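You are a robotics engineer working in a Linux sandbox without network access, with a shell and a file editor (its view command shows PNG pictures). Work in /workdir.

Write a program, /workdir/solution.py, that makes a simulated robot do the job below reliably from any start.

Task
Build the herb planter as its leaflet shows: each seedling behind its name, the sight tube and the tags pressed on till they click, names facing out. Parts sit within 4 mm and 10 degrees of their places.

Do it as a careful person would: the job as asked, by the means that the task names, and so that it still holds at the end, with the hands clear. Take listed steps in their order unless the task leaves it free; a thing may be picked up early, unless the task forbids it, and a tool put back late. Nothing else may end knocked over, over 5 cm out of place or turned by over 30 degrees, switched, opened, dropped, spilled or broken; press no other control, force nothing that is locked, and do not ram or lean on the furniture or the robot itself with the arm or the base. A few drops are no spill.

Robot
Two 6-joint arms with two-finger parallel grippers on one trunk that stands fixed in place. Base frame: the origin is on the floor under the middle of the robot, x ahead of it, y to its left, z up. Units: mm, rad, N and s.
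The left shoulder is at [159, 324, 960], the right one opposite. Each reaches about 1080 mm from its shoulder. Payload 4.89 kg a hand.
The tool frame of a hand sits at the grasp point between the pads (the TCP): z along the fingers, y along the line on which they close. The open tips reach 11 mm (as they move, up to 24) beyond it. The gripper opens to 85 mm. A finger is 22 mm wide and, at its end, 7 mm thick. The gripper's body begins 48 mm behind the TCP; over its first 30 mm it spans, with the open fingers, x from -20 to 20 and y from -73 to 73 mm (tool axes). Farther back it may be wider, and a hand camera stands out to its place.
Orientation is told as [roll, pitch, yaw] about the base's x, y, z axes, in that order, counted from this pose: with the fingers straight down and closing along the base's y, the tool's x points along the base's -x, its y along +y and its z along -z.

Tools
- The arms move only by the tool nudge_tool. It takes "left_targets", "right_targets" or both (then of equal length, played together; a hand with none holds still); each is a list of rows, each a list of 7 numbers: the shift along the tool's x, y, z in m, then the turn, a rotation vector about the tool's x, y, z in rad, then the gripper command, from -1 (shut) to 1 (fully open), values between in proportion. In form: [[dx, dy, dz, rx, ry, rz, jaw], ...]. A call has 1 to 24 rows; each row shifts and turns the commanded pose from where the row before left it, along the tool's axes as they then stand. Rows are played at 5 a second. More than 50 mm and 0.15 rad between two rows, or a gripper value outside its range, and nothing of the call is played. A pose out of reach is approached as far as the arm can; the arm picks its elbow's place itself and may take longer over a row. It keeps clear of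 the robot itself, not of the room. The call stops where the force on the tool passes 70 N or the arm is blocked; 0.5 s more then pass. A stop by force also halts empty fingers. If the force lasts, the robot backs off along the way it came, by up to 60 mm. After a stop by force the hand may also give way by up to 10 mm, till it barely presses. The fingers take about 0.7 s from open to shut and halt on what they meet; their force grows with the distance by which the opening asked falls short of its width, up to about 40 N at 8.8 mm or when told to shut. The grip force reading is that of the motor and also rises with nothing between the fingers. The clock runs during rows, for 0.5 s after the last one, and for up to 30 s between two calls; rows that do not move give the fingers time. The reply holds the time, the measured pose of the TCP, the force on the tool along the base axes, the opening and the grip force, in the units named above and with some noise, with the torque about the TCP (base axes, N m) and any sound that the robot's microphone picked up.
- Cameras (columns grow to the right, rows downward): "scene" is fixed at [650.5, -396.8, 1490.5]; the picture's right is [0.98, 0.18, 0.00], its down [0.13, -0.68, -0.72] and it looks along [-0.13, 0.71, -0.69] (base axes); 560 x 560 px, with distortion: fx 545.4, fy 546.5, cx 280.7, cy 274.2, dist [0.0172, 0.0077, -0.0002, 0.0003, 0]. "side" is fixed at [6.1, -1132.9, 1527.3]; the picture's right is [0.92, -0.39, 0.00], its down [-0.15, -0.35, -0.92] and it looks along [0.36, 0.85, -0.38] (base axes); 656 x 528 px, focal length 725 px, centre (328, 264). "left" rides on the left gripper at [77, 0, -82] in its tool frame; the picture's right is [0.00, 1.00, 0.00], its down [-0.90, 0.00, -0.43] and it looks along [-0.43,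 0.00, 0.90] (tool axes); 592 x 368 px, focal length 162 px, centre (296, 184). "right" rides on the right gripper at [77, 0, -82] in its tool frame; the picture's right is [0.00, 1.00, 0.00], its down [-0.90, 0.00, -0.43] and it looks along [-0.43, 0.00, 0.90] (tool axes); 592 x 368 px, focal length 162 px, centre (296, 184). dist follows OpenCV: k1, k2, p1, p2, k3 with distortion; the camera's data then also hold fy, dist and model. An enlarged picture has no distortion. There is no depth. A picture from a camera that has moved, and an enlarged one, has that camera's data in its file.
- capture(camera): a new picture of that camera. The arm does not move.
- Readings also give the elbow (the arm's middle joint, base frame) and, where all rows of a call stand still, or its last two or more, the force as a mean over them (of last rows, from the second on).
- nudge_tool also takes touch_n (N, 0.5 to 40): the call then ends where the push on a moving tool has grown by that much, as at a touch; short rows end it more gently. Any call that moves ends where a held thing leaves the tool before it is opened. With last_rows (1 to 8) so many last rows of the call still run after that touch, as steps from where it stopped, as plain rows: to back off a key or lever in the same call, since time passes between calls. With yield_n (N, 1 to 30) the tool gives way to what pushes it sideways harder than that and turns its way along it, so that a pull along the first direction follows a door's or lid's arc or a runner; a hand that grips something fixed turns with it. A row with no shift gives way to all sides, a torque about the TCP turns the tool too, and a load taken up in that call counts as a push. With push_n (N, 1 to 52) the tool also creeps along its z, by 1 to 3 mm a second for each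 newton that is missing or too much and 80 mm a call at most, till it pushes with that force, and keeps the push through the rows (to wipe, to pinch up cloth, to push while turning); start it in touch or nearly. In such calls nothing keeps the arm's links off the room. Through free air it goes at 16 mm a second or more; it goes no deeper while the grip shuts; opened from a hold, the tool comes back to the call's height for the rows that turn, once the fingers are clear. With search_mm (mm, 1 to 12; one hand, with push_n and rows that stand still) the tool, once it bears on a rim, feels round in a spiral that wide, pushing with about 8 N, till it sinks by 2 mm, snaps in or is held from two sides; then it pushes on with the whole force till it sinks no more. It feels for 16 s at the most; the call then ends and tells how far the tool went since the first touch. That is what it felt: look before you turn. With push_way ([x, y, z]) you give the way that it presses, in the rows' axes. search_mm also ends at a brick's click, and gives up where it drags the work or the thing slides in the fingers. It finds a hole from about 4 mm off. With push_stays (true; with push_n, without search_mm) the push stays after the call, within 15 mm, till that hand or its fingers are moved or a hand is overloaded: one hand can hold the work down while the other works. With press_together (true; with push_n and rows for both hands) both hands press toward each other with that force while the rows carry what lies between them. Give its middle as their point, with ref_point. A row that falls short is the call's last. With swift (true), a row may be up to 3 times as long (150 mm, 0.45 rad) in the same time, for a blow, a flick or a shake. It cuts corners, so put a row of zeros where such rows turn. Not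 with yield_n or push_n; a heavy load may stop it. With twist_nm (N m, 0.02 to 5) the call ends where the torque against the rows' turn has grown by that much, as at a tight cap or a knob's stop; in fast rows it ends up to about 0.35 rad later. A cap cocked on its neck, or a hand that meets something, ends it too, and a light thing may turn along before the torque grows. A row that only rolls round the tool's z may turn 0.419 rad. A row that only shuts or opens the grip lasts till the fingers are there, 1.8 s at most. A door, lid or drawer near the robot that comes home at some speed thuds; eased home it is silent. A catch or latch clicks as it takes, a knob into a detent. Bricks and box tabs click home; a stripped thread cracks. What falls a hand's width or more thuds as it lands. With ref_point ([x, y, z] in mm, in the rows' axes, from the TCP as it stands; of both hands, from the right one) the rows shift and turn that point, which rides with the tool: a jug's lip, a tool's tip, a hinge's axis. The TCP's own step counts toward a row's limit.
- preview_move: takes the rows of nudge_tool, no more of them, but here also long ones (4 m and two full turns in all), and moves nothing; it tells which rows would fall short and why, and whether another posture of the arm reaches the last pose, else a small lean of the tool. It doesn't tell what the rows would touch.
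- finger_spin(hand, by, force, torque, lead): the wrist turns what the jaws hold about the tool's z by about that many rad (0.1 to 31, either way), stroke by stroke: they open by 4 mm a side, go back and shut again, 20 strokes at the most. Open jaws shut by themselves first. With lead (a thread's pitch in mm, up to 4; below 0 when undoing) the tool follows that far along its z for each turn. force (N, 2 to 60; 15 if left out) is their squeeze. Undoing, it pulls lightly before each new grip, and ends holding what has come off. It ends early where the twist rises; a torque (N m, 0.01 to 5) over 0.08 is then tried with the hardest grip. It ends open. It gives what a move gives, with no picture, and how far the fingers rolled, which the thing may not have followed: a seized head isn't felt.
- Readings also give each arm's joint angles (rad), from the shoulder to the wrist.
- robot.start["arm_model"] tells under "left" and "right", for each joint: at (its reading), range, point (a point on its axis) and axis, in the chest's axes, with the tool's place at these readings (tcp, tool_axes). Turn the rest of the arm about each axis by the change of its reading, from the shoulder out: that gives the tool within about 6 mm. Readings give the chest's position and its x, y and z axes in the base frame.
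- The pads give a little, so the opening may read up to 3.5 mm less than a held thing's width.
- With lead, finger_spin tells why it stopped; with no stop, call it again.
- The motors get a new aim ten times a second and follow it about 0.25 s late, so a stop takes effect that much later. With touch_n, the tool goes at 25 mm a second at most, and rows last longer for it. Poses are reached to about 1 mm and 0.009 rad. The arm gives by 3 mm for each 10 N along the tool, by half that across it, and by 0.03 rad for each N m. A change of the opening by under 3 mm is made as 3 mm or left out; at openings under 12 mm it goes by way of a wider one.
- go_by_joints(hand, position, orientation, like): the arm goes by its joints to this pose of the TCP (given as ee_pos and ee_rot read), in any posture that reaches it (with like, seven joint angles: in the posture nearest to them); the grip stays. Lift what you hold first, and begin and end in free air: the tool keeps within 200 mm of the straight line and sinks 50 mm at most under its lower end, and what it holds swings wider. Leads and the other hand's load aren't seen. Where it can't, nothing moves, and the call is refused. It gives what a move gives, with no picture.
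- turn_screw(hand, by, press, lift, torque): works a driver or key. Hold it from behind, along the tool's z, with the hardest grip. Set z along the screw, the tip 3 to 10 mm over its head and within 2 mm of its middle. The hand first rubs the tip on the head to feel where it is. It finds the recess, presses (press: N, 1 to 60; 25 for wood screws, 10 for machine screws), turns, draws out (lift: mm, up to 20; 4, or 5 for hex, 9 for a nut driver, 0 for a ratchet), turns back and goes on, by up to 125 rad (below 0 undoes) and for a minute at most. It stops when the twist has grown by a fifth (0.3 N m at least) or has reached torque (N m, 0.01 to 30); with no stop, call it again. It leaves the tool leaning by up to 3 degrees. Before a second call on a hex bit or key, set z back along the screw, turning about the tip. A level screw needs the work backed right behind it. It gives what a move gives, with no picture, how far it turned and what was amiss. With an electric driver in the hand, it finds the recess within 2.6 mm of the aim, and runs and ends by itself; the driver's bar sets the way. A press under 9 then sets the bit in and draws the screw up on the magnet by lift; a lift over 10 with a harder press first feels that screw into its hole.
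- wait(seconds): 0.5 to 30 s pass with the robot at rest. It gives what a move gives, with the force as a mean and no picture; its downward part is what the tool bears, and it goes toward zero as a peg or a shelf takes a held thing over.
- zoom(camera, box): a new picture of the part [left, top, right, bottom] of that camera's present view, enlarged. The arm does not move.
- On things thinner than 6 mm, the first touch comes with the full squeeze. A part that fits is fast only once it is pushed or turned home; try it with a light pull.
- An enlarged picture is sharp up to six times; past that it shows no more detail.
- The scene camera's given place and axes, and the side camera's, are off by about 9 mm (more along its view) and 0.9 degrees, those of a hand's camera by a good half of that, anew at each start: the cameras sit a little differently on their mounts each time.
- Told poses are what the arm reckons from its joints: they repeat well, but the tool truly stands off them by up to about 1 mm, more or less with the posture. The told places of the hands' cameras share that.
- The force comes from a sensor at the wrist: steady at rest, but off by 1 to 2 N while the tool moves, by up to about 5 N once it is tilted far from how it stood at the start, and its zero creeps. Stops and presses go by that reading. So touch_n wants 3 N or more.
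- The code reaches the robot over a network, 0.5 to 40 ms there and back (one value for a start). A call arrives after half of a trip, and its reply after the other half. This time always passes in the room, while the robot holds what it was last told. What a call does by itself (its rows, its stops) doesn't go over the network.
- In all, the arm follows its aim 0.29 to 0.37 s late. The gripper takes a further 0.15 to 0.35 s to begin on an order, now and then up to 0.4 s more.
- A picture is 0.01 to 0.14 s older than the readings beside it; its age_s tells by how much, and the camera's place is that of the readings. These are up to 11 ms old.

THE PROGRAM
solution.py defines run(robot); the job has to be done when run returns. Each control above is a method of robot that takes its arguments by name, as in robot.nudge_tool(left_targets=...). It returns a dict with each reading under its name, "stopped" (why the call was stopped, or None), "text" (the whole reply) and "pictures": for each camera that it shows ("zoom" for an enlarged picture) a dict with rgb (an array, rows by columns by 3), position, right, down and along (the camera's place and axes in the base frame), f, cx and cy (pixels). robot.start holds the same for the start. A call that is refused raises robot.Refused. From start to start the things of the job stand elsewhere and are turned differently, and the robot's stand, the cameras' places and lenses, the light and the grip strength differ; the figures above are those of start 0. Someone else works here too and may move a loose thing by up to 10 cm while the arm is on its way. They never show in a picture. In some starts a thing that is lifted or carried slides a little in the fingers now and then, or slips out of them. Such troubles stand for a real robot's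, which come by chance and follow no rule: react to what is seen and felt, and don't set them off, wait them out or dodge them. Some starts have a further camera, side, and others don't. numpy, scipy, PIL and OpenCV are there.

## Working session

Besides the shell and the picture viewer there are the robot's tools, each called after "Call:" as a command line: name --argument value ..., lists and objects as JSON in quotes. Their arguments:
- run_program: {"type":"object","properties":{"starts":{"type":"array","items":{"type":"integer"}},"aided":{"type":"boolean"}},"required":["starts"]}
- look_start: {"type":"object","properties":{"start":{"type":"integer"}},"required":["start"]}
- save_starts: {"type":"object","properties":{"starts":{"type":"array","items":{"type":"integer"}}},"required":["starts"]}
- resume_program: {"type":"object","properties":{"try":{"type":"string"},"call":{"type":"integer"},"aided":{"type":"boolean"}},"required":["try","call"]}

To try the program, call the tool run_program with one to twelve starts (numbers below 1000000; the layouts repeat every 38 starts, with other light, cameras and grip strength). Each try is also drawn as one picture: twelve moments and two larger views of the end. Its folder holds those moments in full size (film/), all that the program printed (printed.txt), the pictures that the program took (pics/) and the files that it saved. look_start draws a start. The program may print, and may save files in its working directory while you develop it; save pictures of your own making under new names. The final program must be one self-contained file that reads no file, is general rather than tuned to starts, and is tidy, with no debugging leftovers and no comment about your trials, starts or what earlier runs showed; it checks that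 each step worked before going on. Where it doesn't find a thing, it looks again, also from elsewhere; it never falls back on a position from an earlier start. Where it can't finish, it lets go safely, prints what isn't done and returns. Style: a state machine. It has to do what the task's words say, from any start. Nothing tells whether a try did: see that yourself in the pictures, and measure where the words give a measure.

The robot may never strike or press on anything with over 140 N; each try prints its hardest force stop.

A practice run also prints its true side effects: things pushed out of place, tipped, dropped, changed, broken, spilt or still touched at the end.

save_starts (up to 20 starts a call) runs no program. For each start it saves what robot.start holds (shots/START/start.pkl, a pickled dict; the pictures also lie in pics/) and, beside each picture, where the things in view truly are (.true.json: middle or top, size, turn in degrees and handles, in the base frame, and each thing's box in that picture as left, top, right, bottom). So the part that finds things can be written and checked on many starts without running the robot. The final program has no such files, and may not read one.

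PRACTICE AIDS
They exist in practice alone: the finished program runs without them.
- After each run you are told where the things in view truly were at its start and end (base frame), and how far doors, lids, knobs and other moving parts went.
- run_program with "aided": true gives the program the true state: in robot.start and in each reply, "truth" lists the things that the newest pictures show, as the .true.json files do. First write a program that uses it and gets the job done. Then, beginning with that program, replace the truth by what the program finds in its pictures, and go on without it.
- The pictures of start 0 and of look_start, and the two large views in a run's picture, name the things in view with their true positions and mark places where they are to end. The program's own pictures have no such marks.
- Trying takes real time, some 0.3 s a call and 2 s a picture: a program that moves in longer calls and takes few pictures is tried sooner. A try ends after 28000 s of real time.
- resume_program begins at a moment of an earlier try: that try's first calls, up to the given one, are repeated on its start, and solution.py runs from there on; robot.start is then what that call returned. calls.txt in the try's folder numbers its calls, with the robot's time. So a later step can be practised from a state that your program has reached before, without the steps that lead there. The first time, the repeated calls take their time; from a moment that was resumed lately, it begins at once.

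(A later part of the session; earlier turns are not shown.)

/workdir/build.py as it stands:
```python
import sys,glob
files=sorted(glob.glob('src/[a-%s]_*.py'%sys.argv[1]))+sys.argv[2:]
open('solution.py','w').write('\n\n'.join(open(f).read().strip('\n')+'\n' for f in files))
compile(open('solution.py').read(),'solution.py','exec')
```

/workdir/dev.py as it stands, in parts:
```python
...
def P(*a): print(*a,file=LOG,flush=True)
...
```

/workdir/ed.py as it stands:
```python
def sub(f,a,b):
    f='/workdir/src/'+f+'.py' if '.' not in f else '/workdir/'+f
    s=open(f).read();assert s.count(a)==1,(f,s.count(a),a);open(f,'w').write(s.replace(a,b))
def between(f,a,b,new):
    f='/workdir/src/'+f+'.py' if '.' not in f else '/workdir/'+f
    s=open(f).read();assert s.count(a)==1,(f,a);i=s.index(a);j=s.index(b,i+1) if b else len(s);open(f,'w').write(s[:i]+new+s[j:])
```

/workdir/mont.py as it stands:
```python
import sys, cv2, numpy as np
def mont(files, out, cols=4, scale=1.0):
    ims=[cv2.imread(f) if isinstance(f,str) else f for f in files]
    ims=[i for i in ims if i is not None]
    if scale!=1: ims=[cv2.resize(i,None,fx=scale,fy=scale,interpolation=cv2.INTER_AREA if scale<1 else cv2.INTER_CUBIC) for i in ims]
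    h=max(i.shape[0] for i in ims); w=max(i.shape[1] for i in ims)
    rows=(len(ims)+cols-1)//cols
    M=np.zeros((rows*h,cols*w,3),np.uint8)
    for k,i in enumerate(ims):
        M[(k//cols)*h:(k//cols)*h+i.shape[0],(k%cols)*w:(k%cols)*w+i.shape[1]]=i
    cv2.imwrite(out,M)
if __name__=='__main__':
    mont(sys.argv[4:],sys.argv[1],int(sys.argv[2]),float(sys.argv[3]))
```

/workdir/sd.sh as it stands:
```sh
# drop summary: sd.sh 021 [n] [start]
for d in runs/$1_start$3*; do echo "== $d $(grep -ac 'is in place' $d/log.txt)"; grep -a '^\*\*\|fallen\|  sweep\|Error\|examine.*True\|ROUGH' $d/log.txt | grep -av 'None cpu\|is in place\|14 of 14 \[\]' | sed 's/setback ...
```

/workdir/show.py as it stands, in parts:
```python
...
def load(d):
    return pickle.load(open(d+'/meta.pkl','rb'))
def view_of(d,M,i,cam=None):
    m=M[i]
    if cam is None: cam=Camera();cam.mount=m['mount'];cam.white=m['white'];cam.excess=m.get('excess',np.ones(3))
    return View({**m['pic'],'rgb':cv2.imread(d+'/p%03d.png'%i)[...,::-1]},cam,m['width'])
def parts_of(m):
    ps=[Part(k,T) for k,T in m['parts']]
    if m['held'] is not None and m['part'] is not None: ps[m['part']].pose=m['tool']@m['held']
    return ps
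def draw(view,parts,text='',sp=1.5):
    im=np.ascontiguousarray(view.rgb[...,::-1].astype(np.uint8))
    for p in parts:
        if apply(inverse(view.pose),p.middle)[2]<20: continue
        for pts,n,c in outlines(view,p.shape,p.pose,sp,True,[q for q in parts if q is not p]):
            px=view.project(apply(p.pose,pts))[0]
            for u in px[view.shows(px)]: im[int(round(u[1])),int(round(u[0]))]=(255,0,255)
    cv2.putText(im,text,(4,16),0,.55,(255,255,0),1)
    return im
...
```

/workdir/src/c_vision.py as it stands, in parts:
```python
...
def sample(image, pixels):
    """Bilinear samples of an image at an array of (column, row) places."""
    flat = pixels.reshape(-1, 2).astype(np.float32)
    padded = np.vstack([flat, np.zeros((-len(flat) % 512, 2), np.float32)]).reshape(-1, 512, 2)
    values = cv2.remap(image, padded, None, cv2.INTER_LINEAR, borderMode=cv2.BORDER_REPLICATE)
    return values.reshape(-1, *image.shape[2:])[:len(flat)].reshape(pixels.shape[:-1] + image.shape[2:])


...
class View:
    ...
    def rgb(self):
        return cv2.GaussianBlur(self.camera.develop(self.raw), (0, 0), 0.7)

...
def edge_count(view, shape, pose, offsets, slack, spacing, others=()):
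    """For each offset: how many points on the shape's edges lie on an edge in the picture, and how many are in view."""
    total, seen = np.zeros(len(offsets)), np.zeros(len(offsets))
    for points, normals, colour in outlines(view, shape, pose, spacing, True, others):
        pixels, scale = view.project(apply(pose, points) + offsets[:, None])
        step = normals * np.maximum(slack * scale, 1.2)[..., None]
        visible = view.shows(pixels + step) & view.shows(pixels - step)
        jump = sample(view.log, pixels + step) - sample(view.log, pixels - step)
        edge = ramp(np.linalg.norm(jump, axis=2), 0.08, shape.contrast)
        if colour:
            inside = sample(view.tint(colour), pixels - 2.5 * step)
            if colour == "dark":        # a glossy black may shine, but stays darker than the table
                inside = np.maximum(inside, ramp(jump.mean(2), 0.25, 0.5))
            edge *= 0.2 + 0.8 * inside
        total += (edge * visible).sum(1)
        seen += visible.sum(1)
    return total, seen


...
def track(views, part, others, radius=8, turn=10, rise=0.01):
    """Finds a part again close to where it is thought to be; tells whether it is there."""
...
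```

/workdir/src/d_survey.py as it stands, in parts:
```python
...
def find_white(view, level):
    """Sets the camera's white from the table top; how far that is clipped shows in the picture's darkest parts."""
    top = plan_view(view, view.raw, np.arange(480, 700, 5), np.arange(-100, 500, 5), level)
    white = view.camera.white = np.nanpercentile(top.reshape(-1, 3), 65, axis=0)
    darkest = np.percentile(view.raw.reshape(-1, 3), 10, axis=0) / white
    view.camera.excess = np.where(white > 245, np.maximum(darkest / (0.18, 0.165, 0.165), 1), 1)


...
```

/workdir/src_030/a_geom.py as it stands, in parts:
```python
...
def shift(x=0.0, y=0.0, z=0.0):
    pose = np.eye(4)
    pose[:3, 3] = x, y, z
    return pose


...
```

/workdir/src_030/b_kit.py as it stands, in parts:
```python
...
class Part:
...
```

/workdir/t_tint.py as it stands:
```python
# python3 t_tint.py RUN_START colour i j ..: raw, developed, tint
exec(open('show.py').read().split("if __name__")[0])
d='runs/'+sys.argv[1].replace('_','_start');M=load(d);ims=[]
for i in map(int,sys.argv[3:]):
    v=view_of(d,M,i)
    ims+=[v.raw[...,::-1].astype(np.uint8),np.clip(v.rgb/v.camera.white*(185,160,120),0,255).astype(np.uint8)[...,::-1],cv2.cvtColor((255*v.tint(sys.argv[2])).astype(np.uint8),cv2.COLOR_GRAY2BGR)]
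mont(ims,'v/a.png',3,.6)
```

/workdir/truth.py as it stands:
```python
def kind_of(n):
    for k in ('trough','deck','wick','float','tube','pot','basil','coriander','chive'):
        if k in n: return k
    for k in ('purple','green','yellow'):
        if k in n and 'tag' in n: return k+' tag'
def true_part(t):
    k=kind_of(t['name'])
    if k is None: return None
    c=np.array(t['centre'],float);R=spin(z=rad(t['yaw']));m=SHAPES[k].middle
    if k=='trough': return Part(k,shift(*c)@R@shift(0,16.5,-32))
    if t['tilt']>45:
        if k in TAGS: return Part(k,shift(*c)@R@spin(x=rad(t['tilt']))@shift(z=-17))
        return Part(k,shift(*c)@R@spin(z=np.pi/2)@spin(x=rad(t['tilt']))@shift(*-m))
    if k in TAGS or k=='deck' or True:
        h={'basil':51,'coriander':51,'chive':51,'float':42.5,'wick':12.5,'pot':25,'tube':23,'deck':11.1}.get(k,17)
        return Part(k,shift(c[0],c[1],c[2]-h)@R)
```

```bash
cd /workdir && cat > bright.py <<'E'
def EXPOSE(s,rgb):
    if 'gain' not in s.__dict__:
        im=s.start['pictures']['left']['rgb']
        s.gain=1 if (im>=253).mean()>.3 else (2.5,4.5,7)[int(abs(s.start['left_ee_pos'][0])*10)%3]
        P('  GAIN',s.gain)
    if s.gain==1: return rgb
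    x=rgb/255.;lin=np.where(x<.04045,x/12.92,((x+.055)/1.055)**2.4)*s.gain
    return np.clip(255*np.where(lin<.0031,12.92*lin,1.055*np.maximum(lin,1e-9)**(1/2.4)-.055)+np.random.randn(*rgb.shape),0,255).astype(np.uint8)
E
cat > quick.py <<'E'
MOST_SETBACKS=3
E
python3 build.py g truth.py dev.py bright.py quick.py
```

```text
(no output)
```

Call:
run_program --starts '[121,94,116,114,115,117]' --aided true

```text
start 121: the program ran to its end; ended at 858 s after 612 calls; force stops 0; side effects: none; picture: runs/035_start121/film.png
truly, at the start (base frame, mm): planter trough middle [673.0, 305.0, 772.0], turned -88.0 degrees; planter deck middle [569.0, 295.0, 751.0], turned -90.0 degrees; felt wick middle [485.0, 356.0, 753.0], turned 10.0 degrees; herb pot middle [615.0, 516.0, 765.0], turned 107.0 degrees; basil seedling middle [644.0, 62.0, 791.0], turned 169.0 degrees; felt wick middle [763.0, 289.0, 753.0], turned 100.0 degrees; herb pot middle [459.0, 487.0, 765.0], turned 175.0 degrees; coriander seedling middle [708.0, 103.0, 791.0], turned -75.0 degrees; felt wick middle [467.0, 403.0, 753.0], turned -53.0 degrees; herb pot middle [451.0, 571.0, 765.0], turned 85.0 degrees; chive seedling middle [614.0, -23.0, 791.0], turned -81.0 degrees; water float middle [636.0, 585.0, 783.0], turned -22.0 degrees; purple name tag middle [489.0, 120.0, 748.0], turned 99.0 degrees; green name tag middle [549.0, 120.0, 757.0], turned -72.0 degrees; yellow name tag middle [472.0, 257.0, 748.0], turned -151.0 degrees; sight tube middle [526.0, 499.0, 763.0], turned -102.0 degrees
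truly, at the end (base frame, mm): planter trough middle [673.0, 305.0, 772.0], turned -88.0 degrees; planter deck middle [569.0, 295.0, 751.0], turned -90.0 degrees; felt wick middle [687.0, 400.0, 760.0], turned -33.0 degrees; herb pot middle [615.0, 516.0, 765.0], turned 107.0 degrees; basil seedling middle [644.0, 62.0, 791.0], turned 169.0 degrees; felt wick middle [691.0, 267.0, 760.0], turned 114.0 degrees; herb pot middle [459.0, 487.0, 765.0], turned 175.0 degrees; coriander seedling middle [708.0, 103.0, 791.0], turned -75.0 degrees; felt wick middle [689.0, 333.0, 760.0], turned -97.0 degrees; herb pot middle [451.0, 571.0, 765.0], turned 85.0 degrees; chive seedling middle [614.0, -23.0, 791.0], turned -81.0 degrees; water float middle [503.0, 445.0, 783.0], turned -53.0 degrees; purple name tag middle [489.0, 120.0, 748.0], turned 99.0 degrees; green name tag middle [549.0, 120.0, 757.0], turned -72.0 degrees; yellow name tag middle [472.0, 257.0, 748.0], turned -151.0 degrees; sight tube middle [526.0, 499.0, 763.0], turned -102.0 degrees
done 3 real 1491 cpu 152

start 94: the program ran to its end; ended at 1246 s after 952 calls; force stops 0; side effects: none; picture: runs/035_start94/film.png
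truly, at the start (base frame, mm): planter trough middle [765.0, 358.0, 772.0], turned -92.0 degrees; planter deck middle [635.0, 326.0, 751.0], turned -93.0 degrees; felt wick middle [583.0, 613.0, 753.0], turned 172.0 degrees; herb pot middle [804.0, 621.0, 765.0], turned -13.0 degrees; basil seedling middle [716.0, 56.0, 791.0], turned -93.0 degrees; felt wick middle [484.0, 633.0, 753.0], turned -92.0 degrees; herb pot middle [794.0, 546.0, 765.0], turned -94.0 degrees; coriander seedling middle [765.0, 145.0, 791.0], turned -94.0 degrees; felt wick middle [672.0, 657.0, 753.0], turned -16.0 degrees; herb pot middle [709.0, 595.0, 765.0], turned 176.0 degrees; chive seedling middle [640.0, 62.0, 791.0], turned -83.0 degrees; water float middle [553.0, 400.0, 783.0], turned 2.0 degrees; purple name tag middle [551.0, 215.0, 748.0], turned 12.0 degrees; green name tag middle [552.0, 120.0, 748.0], turned 82.0 degrees; yellow name tag middle [524.0, 287.0, 748.0], turned 114.0 degrees; sight tube middle [513.0, 456.0, 753.0], turned 98.0 degrees
truly, at the end (base frame, mm): planter trough middle [765.0, 359.0, 772.0], turned -92.0 degrees; planter deck middle [782.0, 359.0, 809.0], turned -92.0 degrees; felt wick middle [785.0, 452.0, 760.0], turned 80.0 degrees; herb pot middle [782.0, 321.0, 798.0], turned -134.0 degrees; basil seedling middle [785.0, 452.0, 828.0], turned -50.0 degrees; felt wick middle [783.0, 386.0, 760.0], turned -138.0 degrees; herb pot middle [785.0, 452.0, 798.0], turned -146.0 degrees; coriander seedling middle [784.0, 386.0, 828.0], turned -5.0 degrees; felt wick middle [781.0, 320.0, 760.0], turned 46.0 degrees; herb pot middle [784.0, 387.0, 798.0], turned 129.0 degrees; chive seedling middle [783.0, 321.0, 828.0], turned -52.0 degrees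; water float middle [778.0, 257.0, 790.0], turned -15.0 degrees; purple name tag middle [730.0, 454.0, 767.0], turned -92.0 degrees; green name tag middle [728.0, 388.0, 767.0], turned -92.0 degrees; yellow name tag middle [726.0, 322.0, 767.0], turned -92.0 degrees; sight tube middle [779.0, 257.0, 835.0], turned 163.0 degrees
done 15 real 2260 cpu 118

start 116: the program ran to its end; ended at 1179 s after 825 calls; force stops 0; side effects: none; picture: runs/035_start116/film.png
truly, at the start (base frame, mm): planter trough middle [665.0, 374.0, 772.0], turned -88.0 degrees; planter deck middle [517.0, 331.0, 751.0], turned -86.0 degrees; felt wick middle [412.0, 448.0, 753.0], turned -104.0 degrees; herb pot middle [572.0, 623.0, 765.0], turned -179.0 degrees; basil seedling middle [616.0, 151.0, 791.0], turned -103.0 degrees; felt wick middle [598.0, 562.0, 753.0], turned -25.0 degrees; herb pot middle [876.0, 626.0, 765.0], turned 86.0 degrees; coriander seedling middle [698.0, 193.0, 791.0], turned -70.0 degrees; felt wick middle [352.0, 185.0, 753.0], turned 152.0 degrees; herb pot middle [499.0, 512.0, 765.0], turned 10.0 degrees; chive seedling middle [771.0, 90.0, 791.0], turned 93.0 degrees; water float middle [397.0, 601.0, 783.0], turned 106.0 degrees; purple name tag middle [426.0, 214.0, 757.0], turned -78.0 degrees; green name tag middle [477.0, 101.0, 757.0], turned -65.0 degrees; yellow name tag middle [432.0, 279.0, 748.0], turned 20.0 degrees; sight tube middle [422.0, 522.0, 763.0], turned -102.0 degrees
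truly, at the end (base frame, mm): planter trough middle [665.0, 374.0, 772.0], turned -88.0 degrees; planter deck middle [682.0, 375.0, 809.0], turned -88.0 degrees; felt wick middle [679.0, 468.0, 760.0], turned 145.0 degrees; herb pot middle [680.0, 403.0, 798.0], turned 168.0 degrees; basil seedling middle [680.0, 469.0, 828.0], turned -86.0 degrees; felt wick middle [683.0, 336.0, 760.0], turned -78.0 degrees; herb pot middle [683.0, 337.0, 798.0], turned 69.0 degrees; coriander seedling middle [680.0, 402.0, 828.0], turned 22.0 degrees; felt wick middle [681.0, 402.0, 760.0], turned 159.0 degrees; herb pot middle [680.0, 469.0, 798.0], turned 12.0 degrees; chive seedling middle [684.0, 337.0, 828.0], turned 50.0 degrees; water float middle [685.0, 273.0, 790.0], turned 59.0 degrees; purple name tag middle [624.0, 467.0, 767.0], turned -88.0 degrees; green name tag middle [626.0, 401.0, 767.0], turned -88.0 degrees; yellow name tag middle [628.0, 335.0, 767.0], turned -88.0 degrees; sight tube middle [685.0, 273.0, 835.0], turned 140.0 degrees
done 15 real 2049 cpu 112

start 114: the program ran to its end; ended at 1140 s after 851 calls; force stops 0; side effects: none; picture: runs/035_start114/film.png
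truly, at the start (base frame, mm): planter trough middle [756.0, 346.0, 772.0], turned 93.0 degrees; planter deck middle [627.0, 276.0, 751.0], turned -98.0 degrees; felt wick middle [521.0, 595.0, 753.0], turned -142.0 degrees; herb pot middle [835.0, 606.0, 765.0], turned 171.0 degrees; basil seedling middle [646.0, 74.0, 791.0], turned -60.0 degrees; felt wick middle [461.0, 223.0, 753.0], turned 7.0 degrees; herb pot middle [590.0, 589.0, 765.0], turned 0.0 degrees; coriander seedling middle [786.0, 147.0, 791.0], turned -67.0 degrees; felt wick middle [622.0, 514.0, 753.0], turned 158.0 degrees; herb pot middle [519.0, 443.0, 765.0], turned 56.0 degrees; chive seedling middle [853.0, 2.0, 791.0], turned -90.0 degrees; water float middle [759.0, 558.0, 783.0], turned 3.0 degrees; purple name tag middle [498.0, 99.0, 748.0], turned 96.0 degrees; green name tag middle [558.0, 69.0, 748.0], turned 73.0 degrees; yellow name tag middle [500.0, 290.0, 757.0], turned -93.0 degrees; sight tube middle [610.0, 447.0, 763.0], turned -74.0 degrees
truly, at the end (base frame, mm): planter trough middle [756.0, 346.0, 772.0], turned 93.0 degrees; planter deck middle [739.0, 346.0, 809.0], turned 93.0 degrees; felt wick middle [737.0, 383.0, 760.0], turned 161.0 degrees; herb pot middle [737.0, 385.0, 798.0], turned -81.0 degrees; basil seedling middle [745.0, 253.0, 828.0], turned -57.0 degrees; felt wick middle [745.0, 251.0, 760.0], turned 101.0 degrees; herb pot middle [740.0, 318.0, 798.0], turned -87.0 degrees; coriander seedling middle [741.0, 317.0, 828.0], turned -123.0 degrees; felt wick middle [741.0, 317.0, 760.0], turned 71.0 degrees; herb pot middle [745.0, 252.0, 798.0], turned 44.0 degrees; chive seedling middle [737.0, 386.0, 828.0], turned 49.0 degrees; water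 float middle [733.0, 447.0, 790.0], turned -40.0 degrees; purple name tag middle [800.0, 255.0, 767.0], turned 93.0 degrees; green name tag middle [796.0, 321.0, 767.0], turned 93.0 degrees; yellow name tag middle [792.0, 386.0, 767.0], turned 93.0 degrees; sight tube middle [733.0, 448.0, 835.0], turned 4.0 degrees
done 15 real 2096 cpu 117

start 115: the program ran to its end; ended at 1144 s after 884 calls; force stops 0; side effects: none; picture: runs/035_start115/film.png
truly, at the start (base frame, mm): planter trough middle [681.0, 295.0, 772.0], turned -90.0 degrees; planter deck middle [561.0, 253.0, 751.0], turned -88.0 degrees; felt wick middle [470.0, 382.0, 753.0], turned 87.0 degrees; herb pot middle [808.0, 577.0, 765.0], turned -179.0 degrees; basil seedling middle [600.0, -23.0, 791.0], turned -76.0 degrees; felt wick middle [516.0, 427.0, 753.0], turned 150.0 degrees; herb pot middle [665.0, 515.0, 765.0], turned 134.0 degrees; coriander seedling middle [650.0, 46.0, 791.0], turned -78.0 degrees; felt wick middle [507.0, 494.0, 753.0], turned 63.0 degrees; herb pot middle [658.0, 614.0, 765.0], turned 26.0 degrees; chive seedling middle [721.0, 52.0, 791.0], turned -77.0 degrees; water float middle [761.0, 345.0, 783.0], turned -2.0 degrees; purple name tag middle [482.0, 127.0, 748.0], turned 69.0 degrees; green name tag middle [549.0, 15.0, 757.0], turned -86.0 degrees; yellow name tag middle [483.0, 306.0, 748.0], turned -11.0 degrees; sight tube middle [451.0, 466.0, 753.0], turned 113.0 degrees
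truly, at the end (base frame, mm): planter trough middle [680.0, 295.0, 772.0], turned -90.0 degrees; planter deck middle [697.0, 295.0, 809.0], turned -90.0 degrees; felt wick middle [697.0, 389.0, 760.0], turned 97.0 degrees; herb pot middle [697.0, 322.0, 798.0], turned -58.0 degrees; basil seedling middle [698.0, 388.0, 828.0], turned -1.0 degrees; felt wick middle [697.0, 323.0, 760.0], turned 111.0 degrees; herb pot middle [697.0, 389.0, 798.0], turned 88.0 degrees; coriander seedling middle [698.0, 322.0, 828.0], turned -2.0 degrees; felt wick middle [697.0, 257.0, 760.0], turned 22.0 degrees; herb pot middle [697.0, 257.0, 798.0], turned -84.0 degrees; chive seedling middle [697.0, 256.0, 828.0], turned 177.0 degrees; water float middle [697.0, 193.0, 790.0], turned -2.0 degrees; purple name tag middle [642.0, 389.0, 767.0], turned -90.0 degrees; green name tag middle [642.0, 323.0, 767.0], turned -90.0 degrees; yellow name tag middle [642.0, 257.0, 767.0], turned -90.0 degrees; sight tube middle [697.0, 193.0, 835.0], turned 169.0 degrees
done 15 real 2073 cpu 112

start 117: the program ran to its end; ended at 2420 s after 1690 calls; force stops 0; side effects: none; picture: runs/035_start117/film.png
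truly, at the start (base frame, mm): planter trough middle [655.0, 296.0, 772.0], turned -89.0 degrees; planter deck middle [546.0, 272.0, 751.0], turned -88.0 degrees; felt wick middle [435.0, 108.0, 753.0], turned -140.0 degrees; herb pot middle [661.0, 578.0, 765.0], turned -92.0 degrees; basil seedling middle [607.0, -17.0, 791.0], turned -101.0 degrees; felt wick middle [548.0, 500.0, 753.0], turned 136.0 degrees; herb pot middle [614.0, 502.0, 765.0], turned -111.0 degrees; coriander seedling middle [623.0, 64.0, 791.0], turned 97.0 degrees; felt wick middle [401.0, 349.0, 753.0], turned 58.0 degrees; herb pot middle [446.0, 411.0, 765.0], turned 83.0 degrees; chive seedling middle [696.0, 0.0, 791.0], turned 14.0 degrees; water float middle [365.0, 403.0, 783.0], turned 1.0 degrees; purple name tag middle [452.0, 166.0, 757.0], turned -61.0 degrees; green name tag middle [481.0, 46.0, 748.0], turned 25.0 degrees; yellow name tag middle [437.0, 282.0, 748.0], turned -16.0 degrees; sight tube middle [468.0, 502.0, 753.0], turned -117.0 degrees
truly, at the end (base frame, mm): planter trough middle [654.0, 297.0, 772.0], turned -89.0 degrees; planter deck middle [672.0, 296.0, 809.0], turned -89.0 degrees; felt wick middle [670.0, 325.0, 760.0], turned -141.0 degrees; herb pot middle [673.0, 258.0, 798.0], turned -180.0 degrees; basil seedling middle [672.0, 391.0, 828.0], turned -40.0 degrees; felt wick middle [672.0, 259.0, 760.0], turned 112.0 degrees; herb pot middle [671.0, 324.0, 798.0], turned -125.0 degrees; coriander seedling middle [670.0, 323.0, 828.0], turned -172.0 degrees; felt wick middle [669.0, 391.0, 760.0], turned -17.0 degrees; herb pot middle [671.0, 391.0, 798.0], turned 54.0 degrees; chive seedling middle [674.0, 258.0, 828.0], turned -74.0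 degrees; water float middle [672.0, 195.0, 790.0], turned -28.0 degrees; purple name tag middle [614.0, 390.0, 767.0], turned -89.0 degrees; green name tag middle [616.0, 324.0, 767.0], turned -89.0 degrees; yellow name tag middle [437.0, 282.0, 748.0], turned -16.0 degrees; sight tube middle [673.0, 194.0, 835.0], turned -179.0 degrees
done 14 real 3479 cpu 268
```

```bash
cd /workdir && R=$(ls runs | tail -1 | cut -c1-3); echo $R; grep -a "GAIN\|  room" runs/${R}_*/log.txt | cut -c1-260; bash sd.sh $R 30; grep -a lettering runs/${R}_*/log.txt | cut -c10-100
```

```text
035
runs/035_start114/log.txt:  GAIN 7
runs/035_start114/log.txt:  room 435.0 630.0 740.3 [838.8 332.5] -1.5 mount [-1.4 -2.9  8.7] [ 0.18 -0.53  0.22] missing ['yellow tag'] white [255. 255. 255.] [1.92 1.64 1.28]
runs/035_start115/log.txt:  GAIN 4.5
runs/035_start115/log.txt:  room 387.0 632.0 739.9 [796.6 294.7] 0.0 mount [-2.8 -0.3  3.3] [ 0.03  0.44 -0.25] missing [] white [255. 255. 222.] [1.33 1.16 1.  ]
runs/035_start116/log.txt:  GAIN 4.5
runs/035_start116/log.txt:  room 343.0 682.0 739.7 [742.8 336. ] 0.9 mount [ 0.5 -2.3 16.3] [ 0.35  0.47 -0.05] missing ['wick'] white [255. 255. 216.] [1.72 1.43 1.  ]
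runs/035_start117/log.txt:  GAIN 7
runs/035_start117/log.txt:  room 343.0 632.0 740.6 [743.3 264.3] 0.4 mount [ 2.1 -1.  -1.6] [-0.11  0.25 -0.17] missing ['wick', 'pot', 'purple tag', 'green tag', 'yellow tag'] white [255. 255. 241.] [2.07 1.83 1.  ]
runs/035_start121/log.txt:  GAIN 1
runs/035_start121/log.txt:  room 379.0 630.0 739.8 [795.9 295.2] -0.1 mount [-3.5  6.1  8.3] [-0.39  0.52  0.08] missing ['pot'] white [255. 255. 254.] [2.49 2.38 2.03]
runs/035_start94/log.txt:  GAIN 2.5
runs/035_start94/log.txt:  room 443.0 682.0 740.1 [845.8 342.5] 2.2 mount [4.6 0.8 2.1] [ 0.47 -0.8  -0.59] missing ['wick'] white [255. 255. 200.] [1.15 1.   1.  ]
== runs/035_start114 15
  sweep 14 of 14 [('yellow tag', 0.65, [500.0, 290.0, 757.0])]
  examine p17 yellow tag True 0.72 [500. 290. 758.] err [ 0.3 -0.   0.6] a179.7
1132 s the planter is built
== runs/035_start115 15
730 s carry: the coriander slipped
  sweep ['coriander'] [('coriander', 0.92, [651.0, 46.0, 767.0])]
1136 s the planter is built
== runs/035_start116 15
  sweep 14 of 14 [('wick', 0.64, [351.0, 185.0, 752.0])]
  examine p17 wick True 0.90 [351. 185. 752.] err [-0.9  0.3 -1.2]
1171 s the planter is built
== runs/035_start117 14
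  sweep 12 of 14 [('pot', 0.66, [661.0, 579.0, 765.0]), ('wick', 0.64, [434.0, 108.0, 753.0]), ('green tag', 0.6, [481.0
  examine p17 pot True 0.79 [661. 578. 765.] err [-0.3  0.5  0.5]
  examine p21 wick True 0.97 [434. 108. 753.] err [-0.6  0.1 -0.1]
  fallen? p18..21 purple tag [434. 108.] 0.90 at [452. 166. 758.] tilt 0 err [ 0.2 -0.4  0.8] a0.5 cpu 8
  fallen? p18..21 green tag [434. 108.] 0.86 at [481.  46. 748.] tilt 110 err [-0.2 -0.1  0.1] a1.1 cpu 16
232 s approach: the wick isn't where it was
  sweep ['wick', 'pot', 'yellow tag'] [('wick', 0.66, [434.0, 108.0, 753.0])]
  examine p34 wick True 0.97 [434. 108. 753.] err [-0.6  0.3  0.2]
744 s grasp: the tube isn't between the fingers
  sweep ['pot', 'yellow tag'] []
  fallen? p95..98 pot [467. 501.] 0.56 at [446. 411. 766.] tilt 0 err [-0.1  0.1  0.9] cpu 2
1327 s grasp: the purple tag isn't between the fingers
  sweep ['purple tag', 'yellow tag'] [('purple tag', 0.69, [404.0, 189.0, 757.0])]
  sweep ['yellow tag'] []
1893 s search_closely: no yellow tag in sight
  sweep ['yellow tag'] []
2068 s search_closely: no yellow tag in sight
  sweep ['yellow tag'] []
2242 s search_closely: no yellow tag in sight
  sweep ['yellow tag'] []
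2412 s search_closely: no yellow tag in sight
2412 s not done: yellow tag
== runs/035_start121 3
  sweep 14 of 14 [('pot', 0.63, [458.0, 487.0, 765.0])]
  examine p17 pot True 0.80 [459. 487. 765.] err [-0.2 -0.2 -0.1]
357 s approach: the float isn't where it was
  sweep ['float'] [('float', 0.65, [503.0, 445.0, 782.0])]
  fallen? p60..63 float [503. 445.] 0.57 at [503. 445. 834.] tilt 179 err [-0.3  0.2 51.3] a178.8 cpu 5
517 s approach: the float isn't where it was
  sweep ['float'] [('float', 0.41, [502.0, 468.0, 749.0])]
  fallen? p73..76 float [502. 468.] 0.54 at [503. 445. 833.] tilt 179 err [-0.3 -0.4 50.3] a179.2 cpu 5
635 s approach: the float isn't where it was
  sweep ['float'] [('float', 0.44, [502.0, 459.0, 782.0])]
850 s search_closely: no float in sight
850 s not done: float, deck, tube, pot, pot, pot, basil, coriander, chive, purple tag, green tag, yellow tag
== runs/035_start94 15
  sweep 14 of 14 [('wick', 0.63, [673.0, 657.0, 753.0])]
  examine p16 wick True 0.87 [673. 657. 752.] err [ 0.5 -0.5 -0.5]
512 s carry: the tube has turned too far in the fingers
  sweep [] []
1238 s the planter is built
start114/log.txt:     lettering (np.float64(-1.0), 0.571875)
start114/log.txt:     lettering (np.float64(1.0), 0.0)
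start114/log.txt:     lettering (np.float64(1.0), 0.2920833333333333)
start115/log.txt:     lettering (np.float64(1.0), 0.0)
start115/log.txt:     lettering (np.float64(1.0), 0.2945833333333333)
start115/log.txt:     lettering (np.float64(-1.0), 0.489375)
start116/log.txt:     lettering (np.float64(1.0), 0.47291666666666665)
start116/log.txt:     lettering (np.float64(1.0), 0.299375)
start116/log.txt:     lettering (np.float64(1.0), 0.0)
start117/log.txt:     lettering (np.float64(-1.0), 0.44729166666666664)
start117/log.txt:     lettering (np.float64(1.0), 0.4895833333333333)
start117/log.txt:     lettering (np.float64(1.0), 0.0)
start94/log.txt:     lettering (np.float64(-1.0), 0.5022916666666667)
start94/log.txt:     lettering (np.float64(1.0), 0.0)
start94/log.txt:     lettering (np.float64(-1.0), 0.45145833333333335)
```

```bash
cd /workdir; grep -a "float" runs/035_start121/log.txt | head -14 | cut -c1-150; python3 t_tint.py 035_117 yellow 1 2; cp v/a.png v/b.png; python3 show.py 035_121 48 49 50 51 cols=3 scale=0.6; python3 -c "
import cv2,numpy as np
a,b=cv2.imread('v/a.png'),cv2.imread('v/b.png');w=min(a.shape[1],b.shape[1]);cv2.imwrite('v/a.png',np.vstack([b[:,:w],a[:,:w]]))"
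```

```text
  plan #239 float [636. 585.] stage tilt 30>30 open 29 merit 3.0 cpu 0.6
     p42 track float 0.69 moved [ 0.2 -0.1  0. ] err [-0.2  0.1 -0.7]
     p43 track float 0.89 moved [0.1 0.7 0. ] err [-0.2  0.8 -0.7]
     p46 track float 0.58 moved [-0.9  0.3 -0. ] err [ 0.1  0.3 -0.7]
  plan #268 float [503. 445.] final tilt 0>0 open 29 merit 8.0 cpu 0.7
     p47 track float 0.37 moved [0. 0. 0.] err [ 0.1  0.3 -0.7]
     hidden? float False
** 357 s setback in approach: the float isn't where it was
  sweep ['float'] [('float', 0.65, [503.0, 445.0, 782.0])]
  examine p59 float False 0.48 [503. 445. 783.] err [-0.3 -0.2 -0.2]
  fallen? p56..59 float [503. 445.] None cpu 5
  fallen? p60..63 float [503. 445.] 0.57 at [503. 445. 834.] tilt 179 err [-0.3  0.2 51.3] a178.8 cpu 5
  plan #373 float [503. 445.] stage tilt 64>17 open 48 merit 4.8 cpu 0.4
     p64 track float 0.27 moved [0. 0. 0.] err [-0.3  0.2 51.3] a178.8
```

View /workdir/v/a.png

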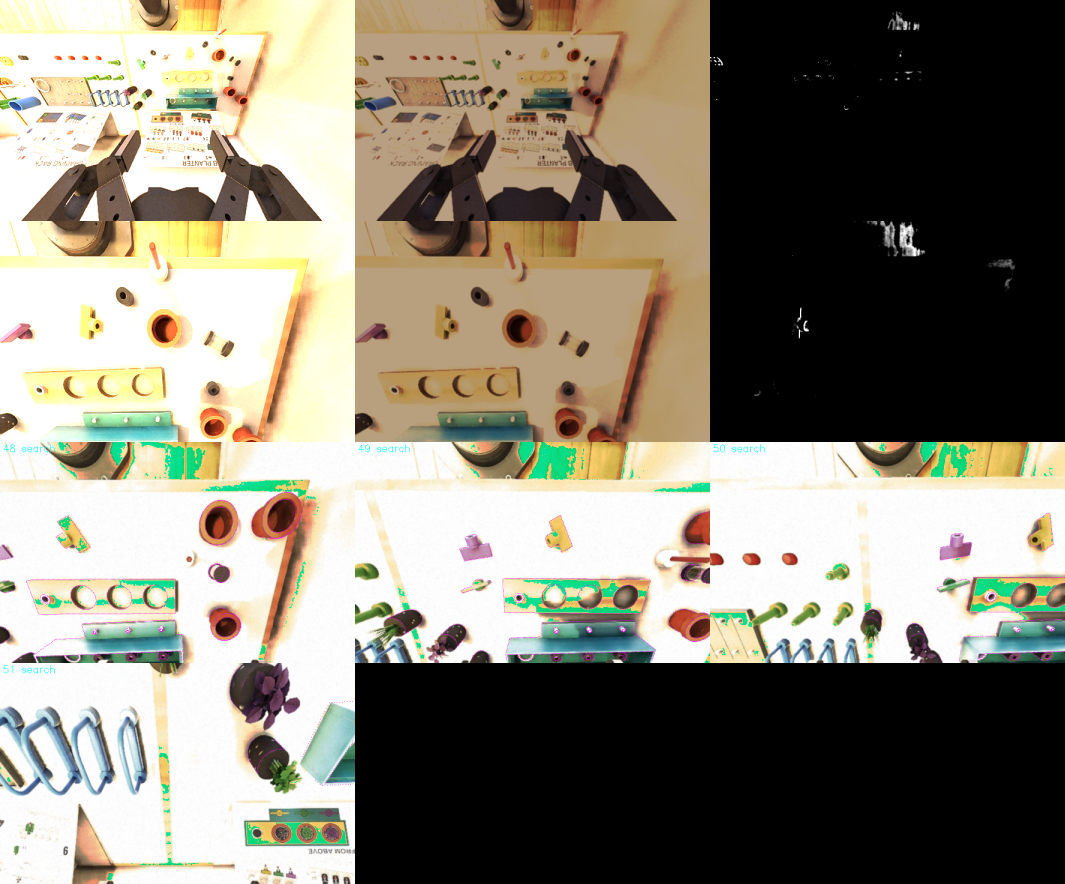

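```bash
cd /workdir && python3 - <<'E'
from ed import *
sub('d_survey','np.where(white > 245, np.maximum(darkest / (0.18, 0.165, 0.165), 1), 1)','np.maximum(darkest / (0.18, 0.165, 0.175) * (white.max() > 245), 1)')
sub('c_vision','''            edge *= 0.2 + 0.8 * inside
''','''            edge *= 0.2 + 0.8 * inside
        else:                           # a white edge can't show where the picture is blown out
            visible &= (sample(view.raw, pixels).min(2) < 235) | (edge > 0.5)
''')
sub('show.py',"view.rgb[...,::-1].astype(np.uint8)","np.clip(view.rgb,0,255)[...,::-1].astype(np.uint8)")
E
rm v/px.pkl; python3 t_ov6.py 2>&1 | tail -12; cat > t_fl.py <<'E'
exec(open('show.py').read().split("if __name__")[0])
d='runs/035_start121';M=load(d)
for i in (42,43,46,47,56,57,58,59):
    T=[p for p in map(true_part,M[i]['truth']) if p and p.kind=='float'];o=[p for p in parts_of(M[i]) if p.kind!='float'];f=Part('float',shift(1,-1)@T[0].pose)
    print(i,track([view_of(d,M,i)],f,o),'%.2f'%f.score,(f.middle-T[0].middle).round(1))
E
python3 t_fl.py
```

```text
99 [0.76 0.7  0.17 0.94 0.63 0.61 0.74 0.38 0.  ]
      ['teal', 'green', 'wood', 'yellow', 'purple', 'clay', 'red', 'dark'] false 0.0341
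2.5 [0.96 0.96 0.95 0.95 0.99 0.97 0.94 0.98 0.04]
4.5 [0.93 0.96 0.79 0.94 0.94 0.96 0.94 0.97 0.03]
8 [0.89 0.87 0.78 0.84 0.83 0.92 0.92 0.94 0.06]
99 [0.85 0.69 0.55 0.82 0.68 0.8  0.87 0.85 0.  ]
[1.56 2.52 0.52 0.3  0.48 1.14 2.64]
      ['teal', 'green', 'wood', 'yellow', 'purple', 'clay', 'red', 'dark'] false 0.0332
2.5 [0.96 0.96 0.95 0.94 0.99 0.97 0.94 0.98 0.04]
4.5 [0.93 0.96 0.78 0.91 0.94 0.95 0.94 0.98 0.03]
8 [0.9  0.87 0.75 0.85 0.83 0.91 0.92 0.96 0.06]
99 [0.86 0.69 0.56 0.88 0.68 0.81 0.87 0.88 0.  ]
42 True 0.87 [-0.4 -0.3 -0. ]
43 True 0.96 [-0.5  0.1  0. ]
46 True 0.85 [-0.2  0.1 -0. ]
47 True 0.62 [-0.5 -0.1 -0. ]
56 True 0.56 [-0.2 -0.2 -0. ]
57 True 0.72 [-0.3 -0.3 -0. ]
58 True 0.82 [-0.4 -0.2 -0. ]
59 True 0.60 [-0.5 -0.4 -0. ]
```

```bash
cd /workdir && python3 build.py g && awk 'length>120' src/*.py solution.py | head; wc -l solution.py; python3 -c "import ast;ast.parse(open('solution.py').read())"; grep -n -i -E "truth|debug|open\(|imwrite|pickle|start [0-9]|trial" solution.py | head -20; diff -r src_030 src | head -200
```

```text
2224 solution.py
diff -r src_030/c_vision.py src/c_vision.py
36c36
<     """What is learnt about the hand camera: its place on the mount and its colour cast."""
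---
>     """What is learnt about the hand camera: its place on the mount, its colour cast and its exposure."""
40c40,48
<         self.white = np.ones(3)
---
>         self.white = np.ones(3)     # how the table top shows
>         self.excess = np.ones(3)    # how many times too bright for the camera it is
> 
>     def develop(self, raw):
>         """Gives an overexposed picture back the depth of its dark parts and the warmth of its clipped ones."""
>         level, clipped = np.maximum(raw, 2) / self.white, ramp(raw, 235, 250)
>         lost = np.interp(level[..., 1:2] / level[..., 2:], (1, 1.55, 4.8), (0, 0.5, 0.1)) * ramp(self.excess[0], 1, 2.9)
>         warmth = np.exp(lost * clipped[..., :1] * clipped * (1, 0.43, 0))
>         return (raw * warmth / self.excess ** np.maximum(1 - level.min(2, keepdims=True), 0)).astype(np.float32)
48,49c56,57
<         self.rgb = cv2.GaussianBlur(picture["rgb"].astype(np.float32), (0, 0), 0.7)
<         self.size = np.array(self.rgb.shape[1::-1])
---
>         self.raw = picture["rgb"].astype(np.float32)
>         self.size = np.array(self.raw.shape[1::-1])
57a66,69
>     def rgb(self):
>         return cv2.GaussianBlur(self.camera.develop(self.raw), (0, 0), 0.7)
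> 
>     @functools.cached_property
85c97
<         mask = np.zeros(self.rgb.shape[:2], np.uint8)
---
>         mask = np.zeros(self.raw.shape[:2], np.uint8)
193a206,207
>         else:                           # a white edge can't show where the picture is blown out
>             visible &= (sample(view.raw, pixels).min(2) < 235) | (edge > 0.5)
343c357
<     spread = [6] * 3 + [0.015] * 3 + [3] + [20, 20, 0.1] * len(parts)
---
>     spread = [6] * 3 + [0.015] * 3 + [1] + [20, 20, 0.1] * len(parts)
diff -r src_030/d_survey.py src/d_survey.py
65a66,73
> def find_white(view, level):
>     """Sets the camera's white from the table top; how far that is clipped shows in the picture's darkest parts."""
>     top = plan_view(view, view.raw, np.arange(480, 700, 5), np.arange(-100, 500, 5), level)
>     white = view.camera.white = np.nanpercentile(top.reshape(-1, 3), 65, axis=0)
>     darkest = np.percentile(view.raw.reshape(-1, 3), 10, axis=0) / white
>     view.camera.excess = np.maximum(darkest / (0.18, 0.165, 0.175) * (white.max() > 245), 1)
> 
> 
67,69c75
<     """The table's front and left edges from its wooden border; also sets the camera's white."""
<     top = plan_view(view, view.rgb, np.arange(480, 700, 5), np.arange(-100, 500, 5), level)
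<     view.camera.white = np.nanpercentile(top.reshape(-1, 3), 65, axis=0)
---
>     """The table's front and left edges, from its wooden border; or None."""
82c88
<     if max(merits) < 0.9 or max(contrasts) < 0.15:
---
>     if max(merits) < 0.5 or max(contrasts) < 0.15:
diff -r src_030/f_plan.py src/f_plan.py
213,220c213,225
<         """The tool pose, at one of some headings, from which the camera best sees a point; or None."""
<         choices = np.array(list(itertools.product(yaws, leans, distances)))
<         tools = np.array([shift(*target) @ spin(z=yaw) @ TOOL_DOWN @ spin(y=lean) @ shift(z=-distance)
<                           for yaw, lean, distance in choices])
<         room = self.clearance(tools, FULL_OPENING)
<         merits = np.minimum(room, 15) - 20 * self.blindness(tools, target + circle(12, 0, count=5), part) \
<             - 10 * self.distrust(tools) - np.abs(joints_for(tools)[:, 5] - self.roll) - np.linspace(0, 3, len(tools))
<         return tools[np.where(room > 5, merits, -np.inf).argmax()] if room.max() > 5 else None
---
>         """The tool pose, at one of some headings, from which the camera best sees a point; or None.
> 
>         If there is no room over the point, the hand stands off, away from the wall."""
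>         for aside in (0, 50, 100):
>             tools = np.array([shift(*target) @ shift(y=-aside) @ spin(z=yaw) @ TOOL_DOWN @ spin(y=lean) @ shift(z=-far)
>                               for yaw, lean, far in itertools.product(yaws, leans, distances)])
>             room = self.clearance(tools, FULL_OPENING)
>             if room.max() > 5:
>                 blind = self.blindness(tools, target + circle(12, 0, count=5), part)
>                 merits = np.minimum(room, 15) - 20 * blind - 10 * self.distrust(tools) \
>                     - np.abs(joints_for(tools)[:, 5] - self.roll) - np.linspace(0, 3, len(tools))
>                 return tools[np.where(room > 5, merits, -np.inf).argmax()]
>         return None
diff -r src_030/g_job.py src/g_job.py
194a195
>             find_white(self.view, TABLE_HEIGHT)
```

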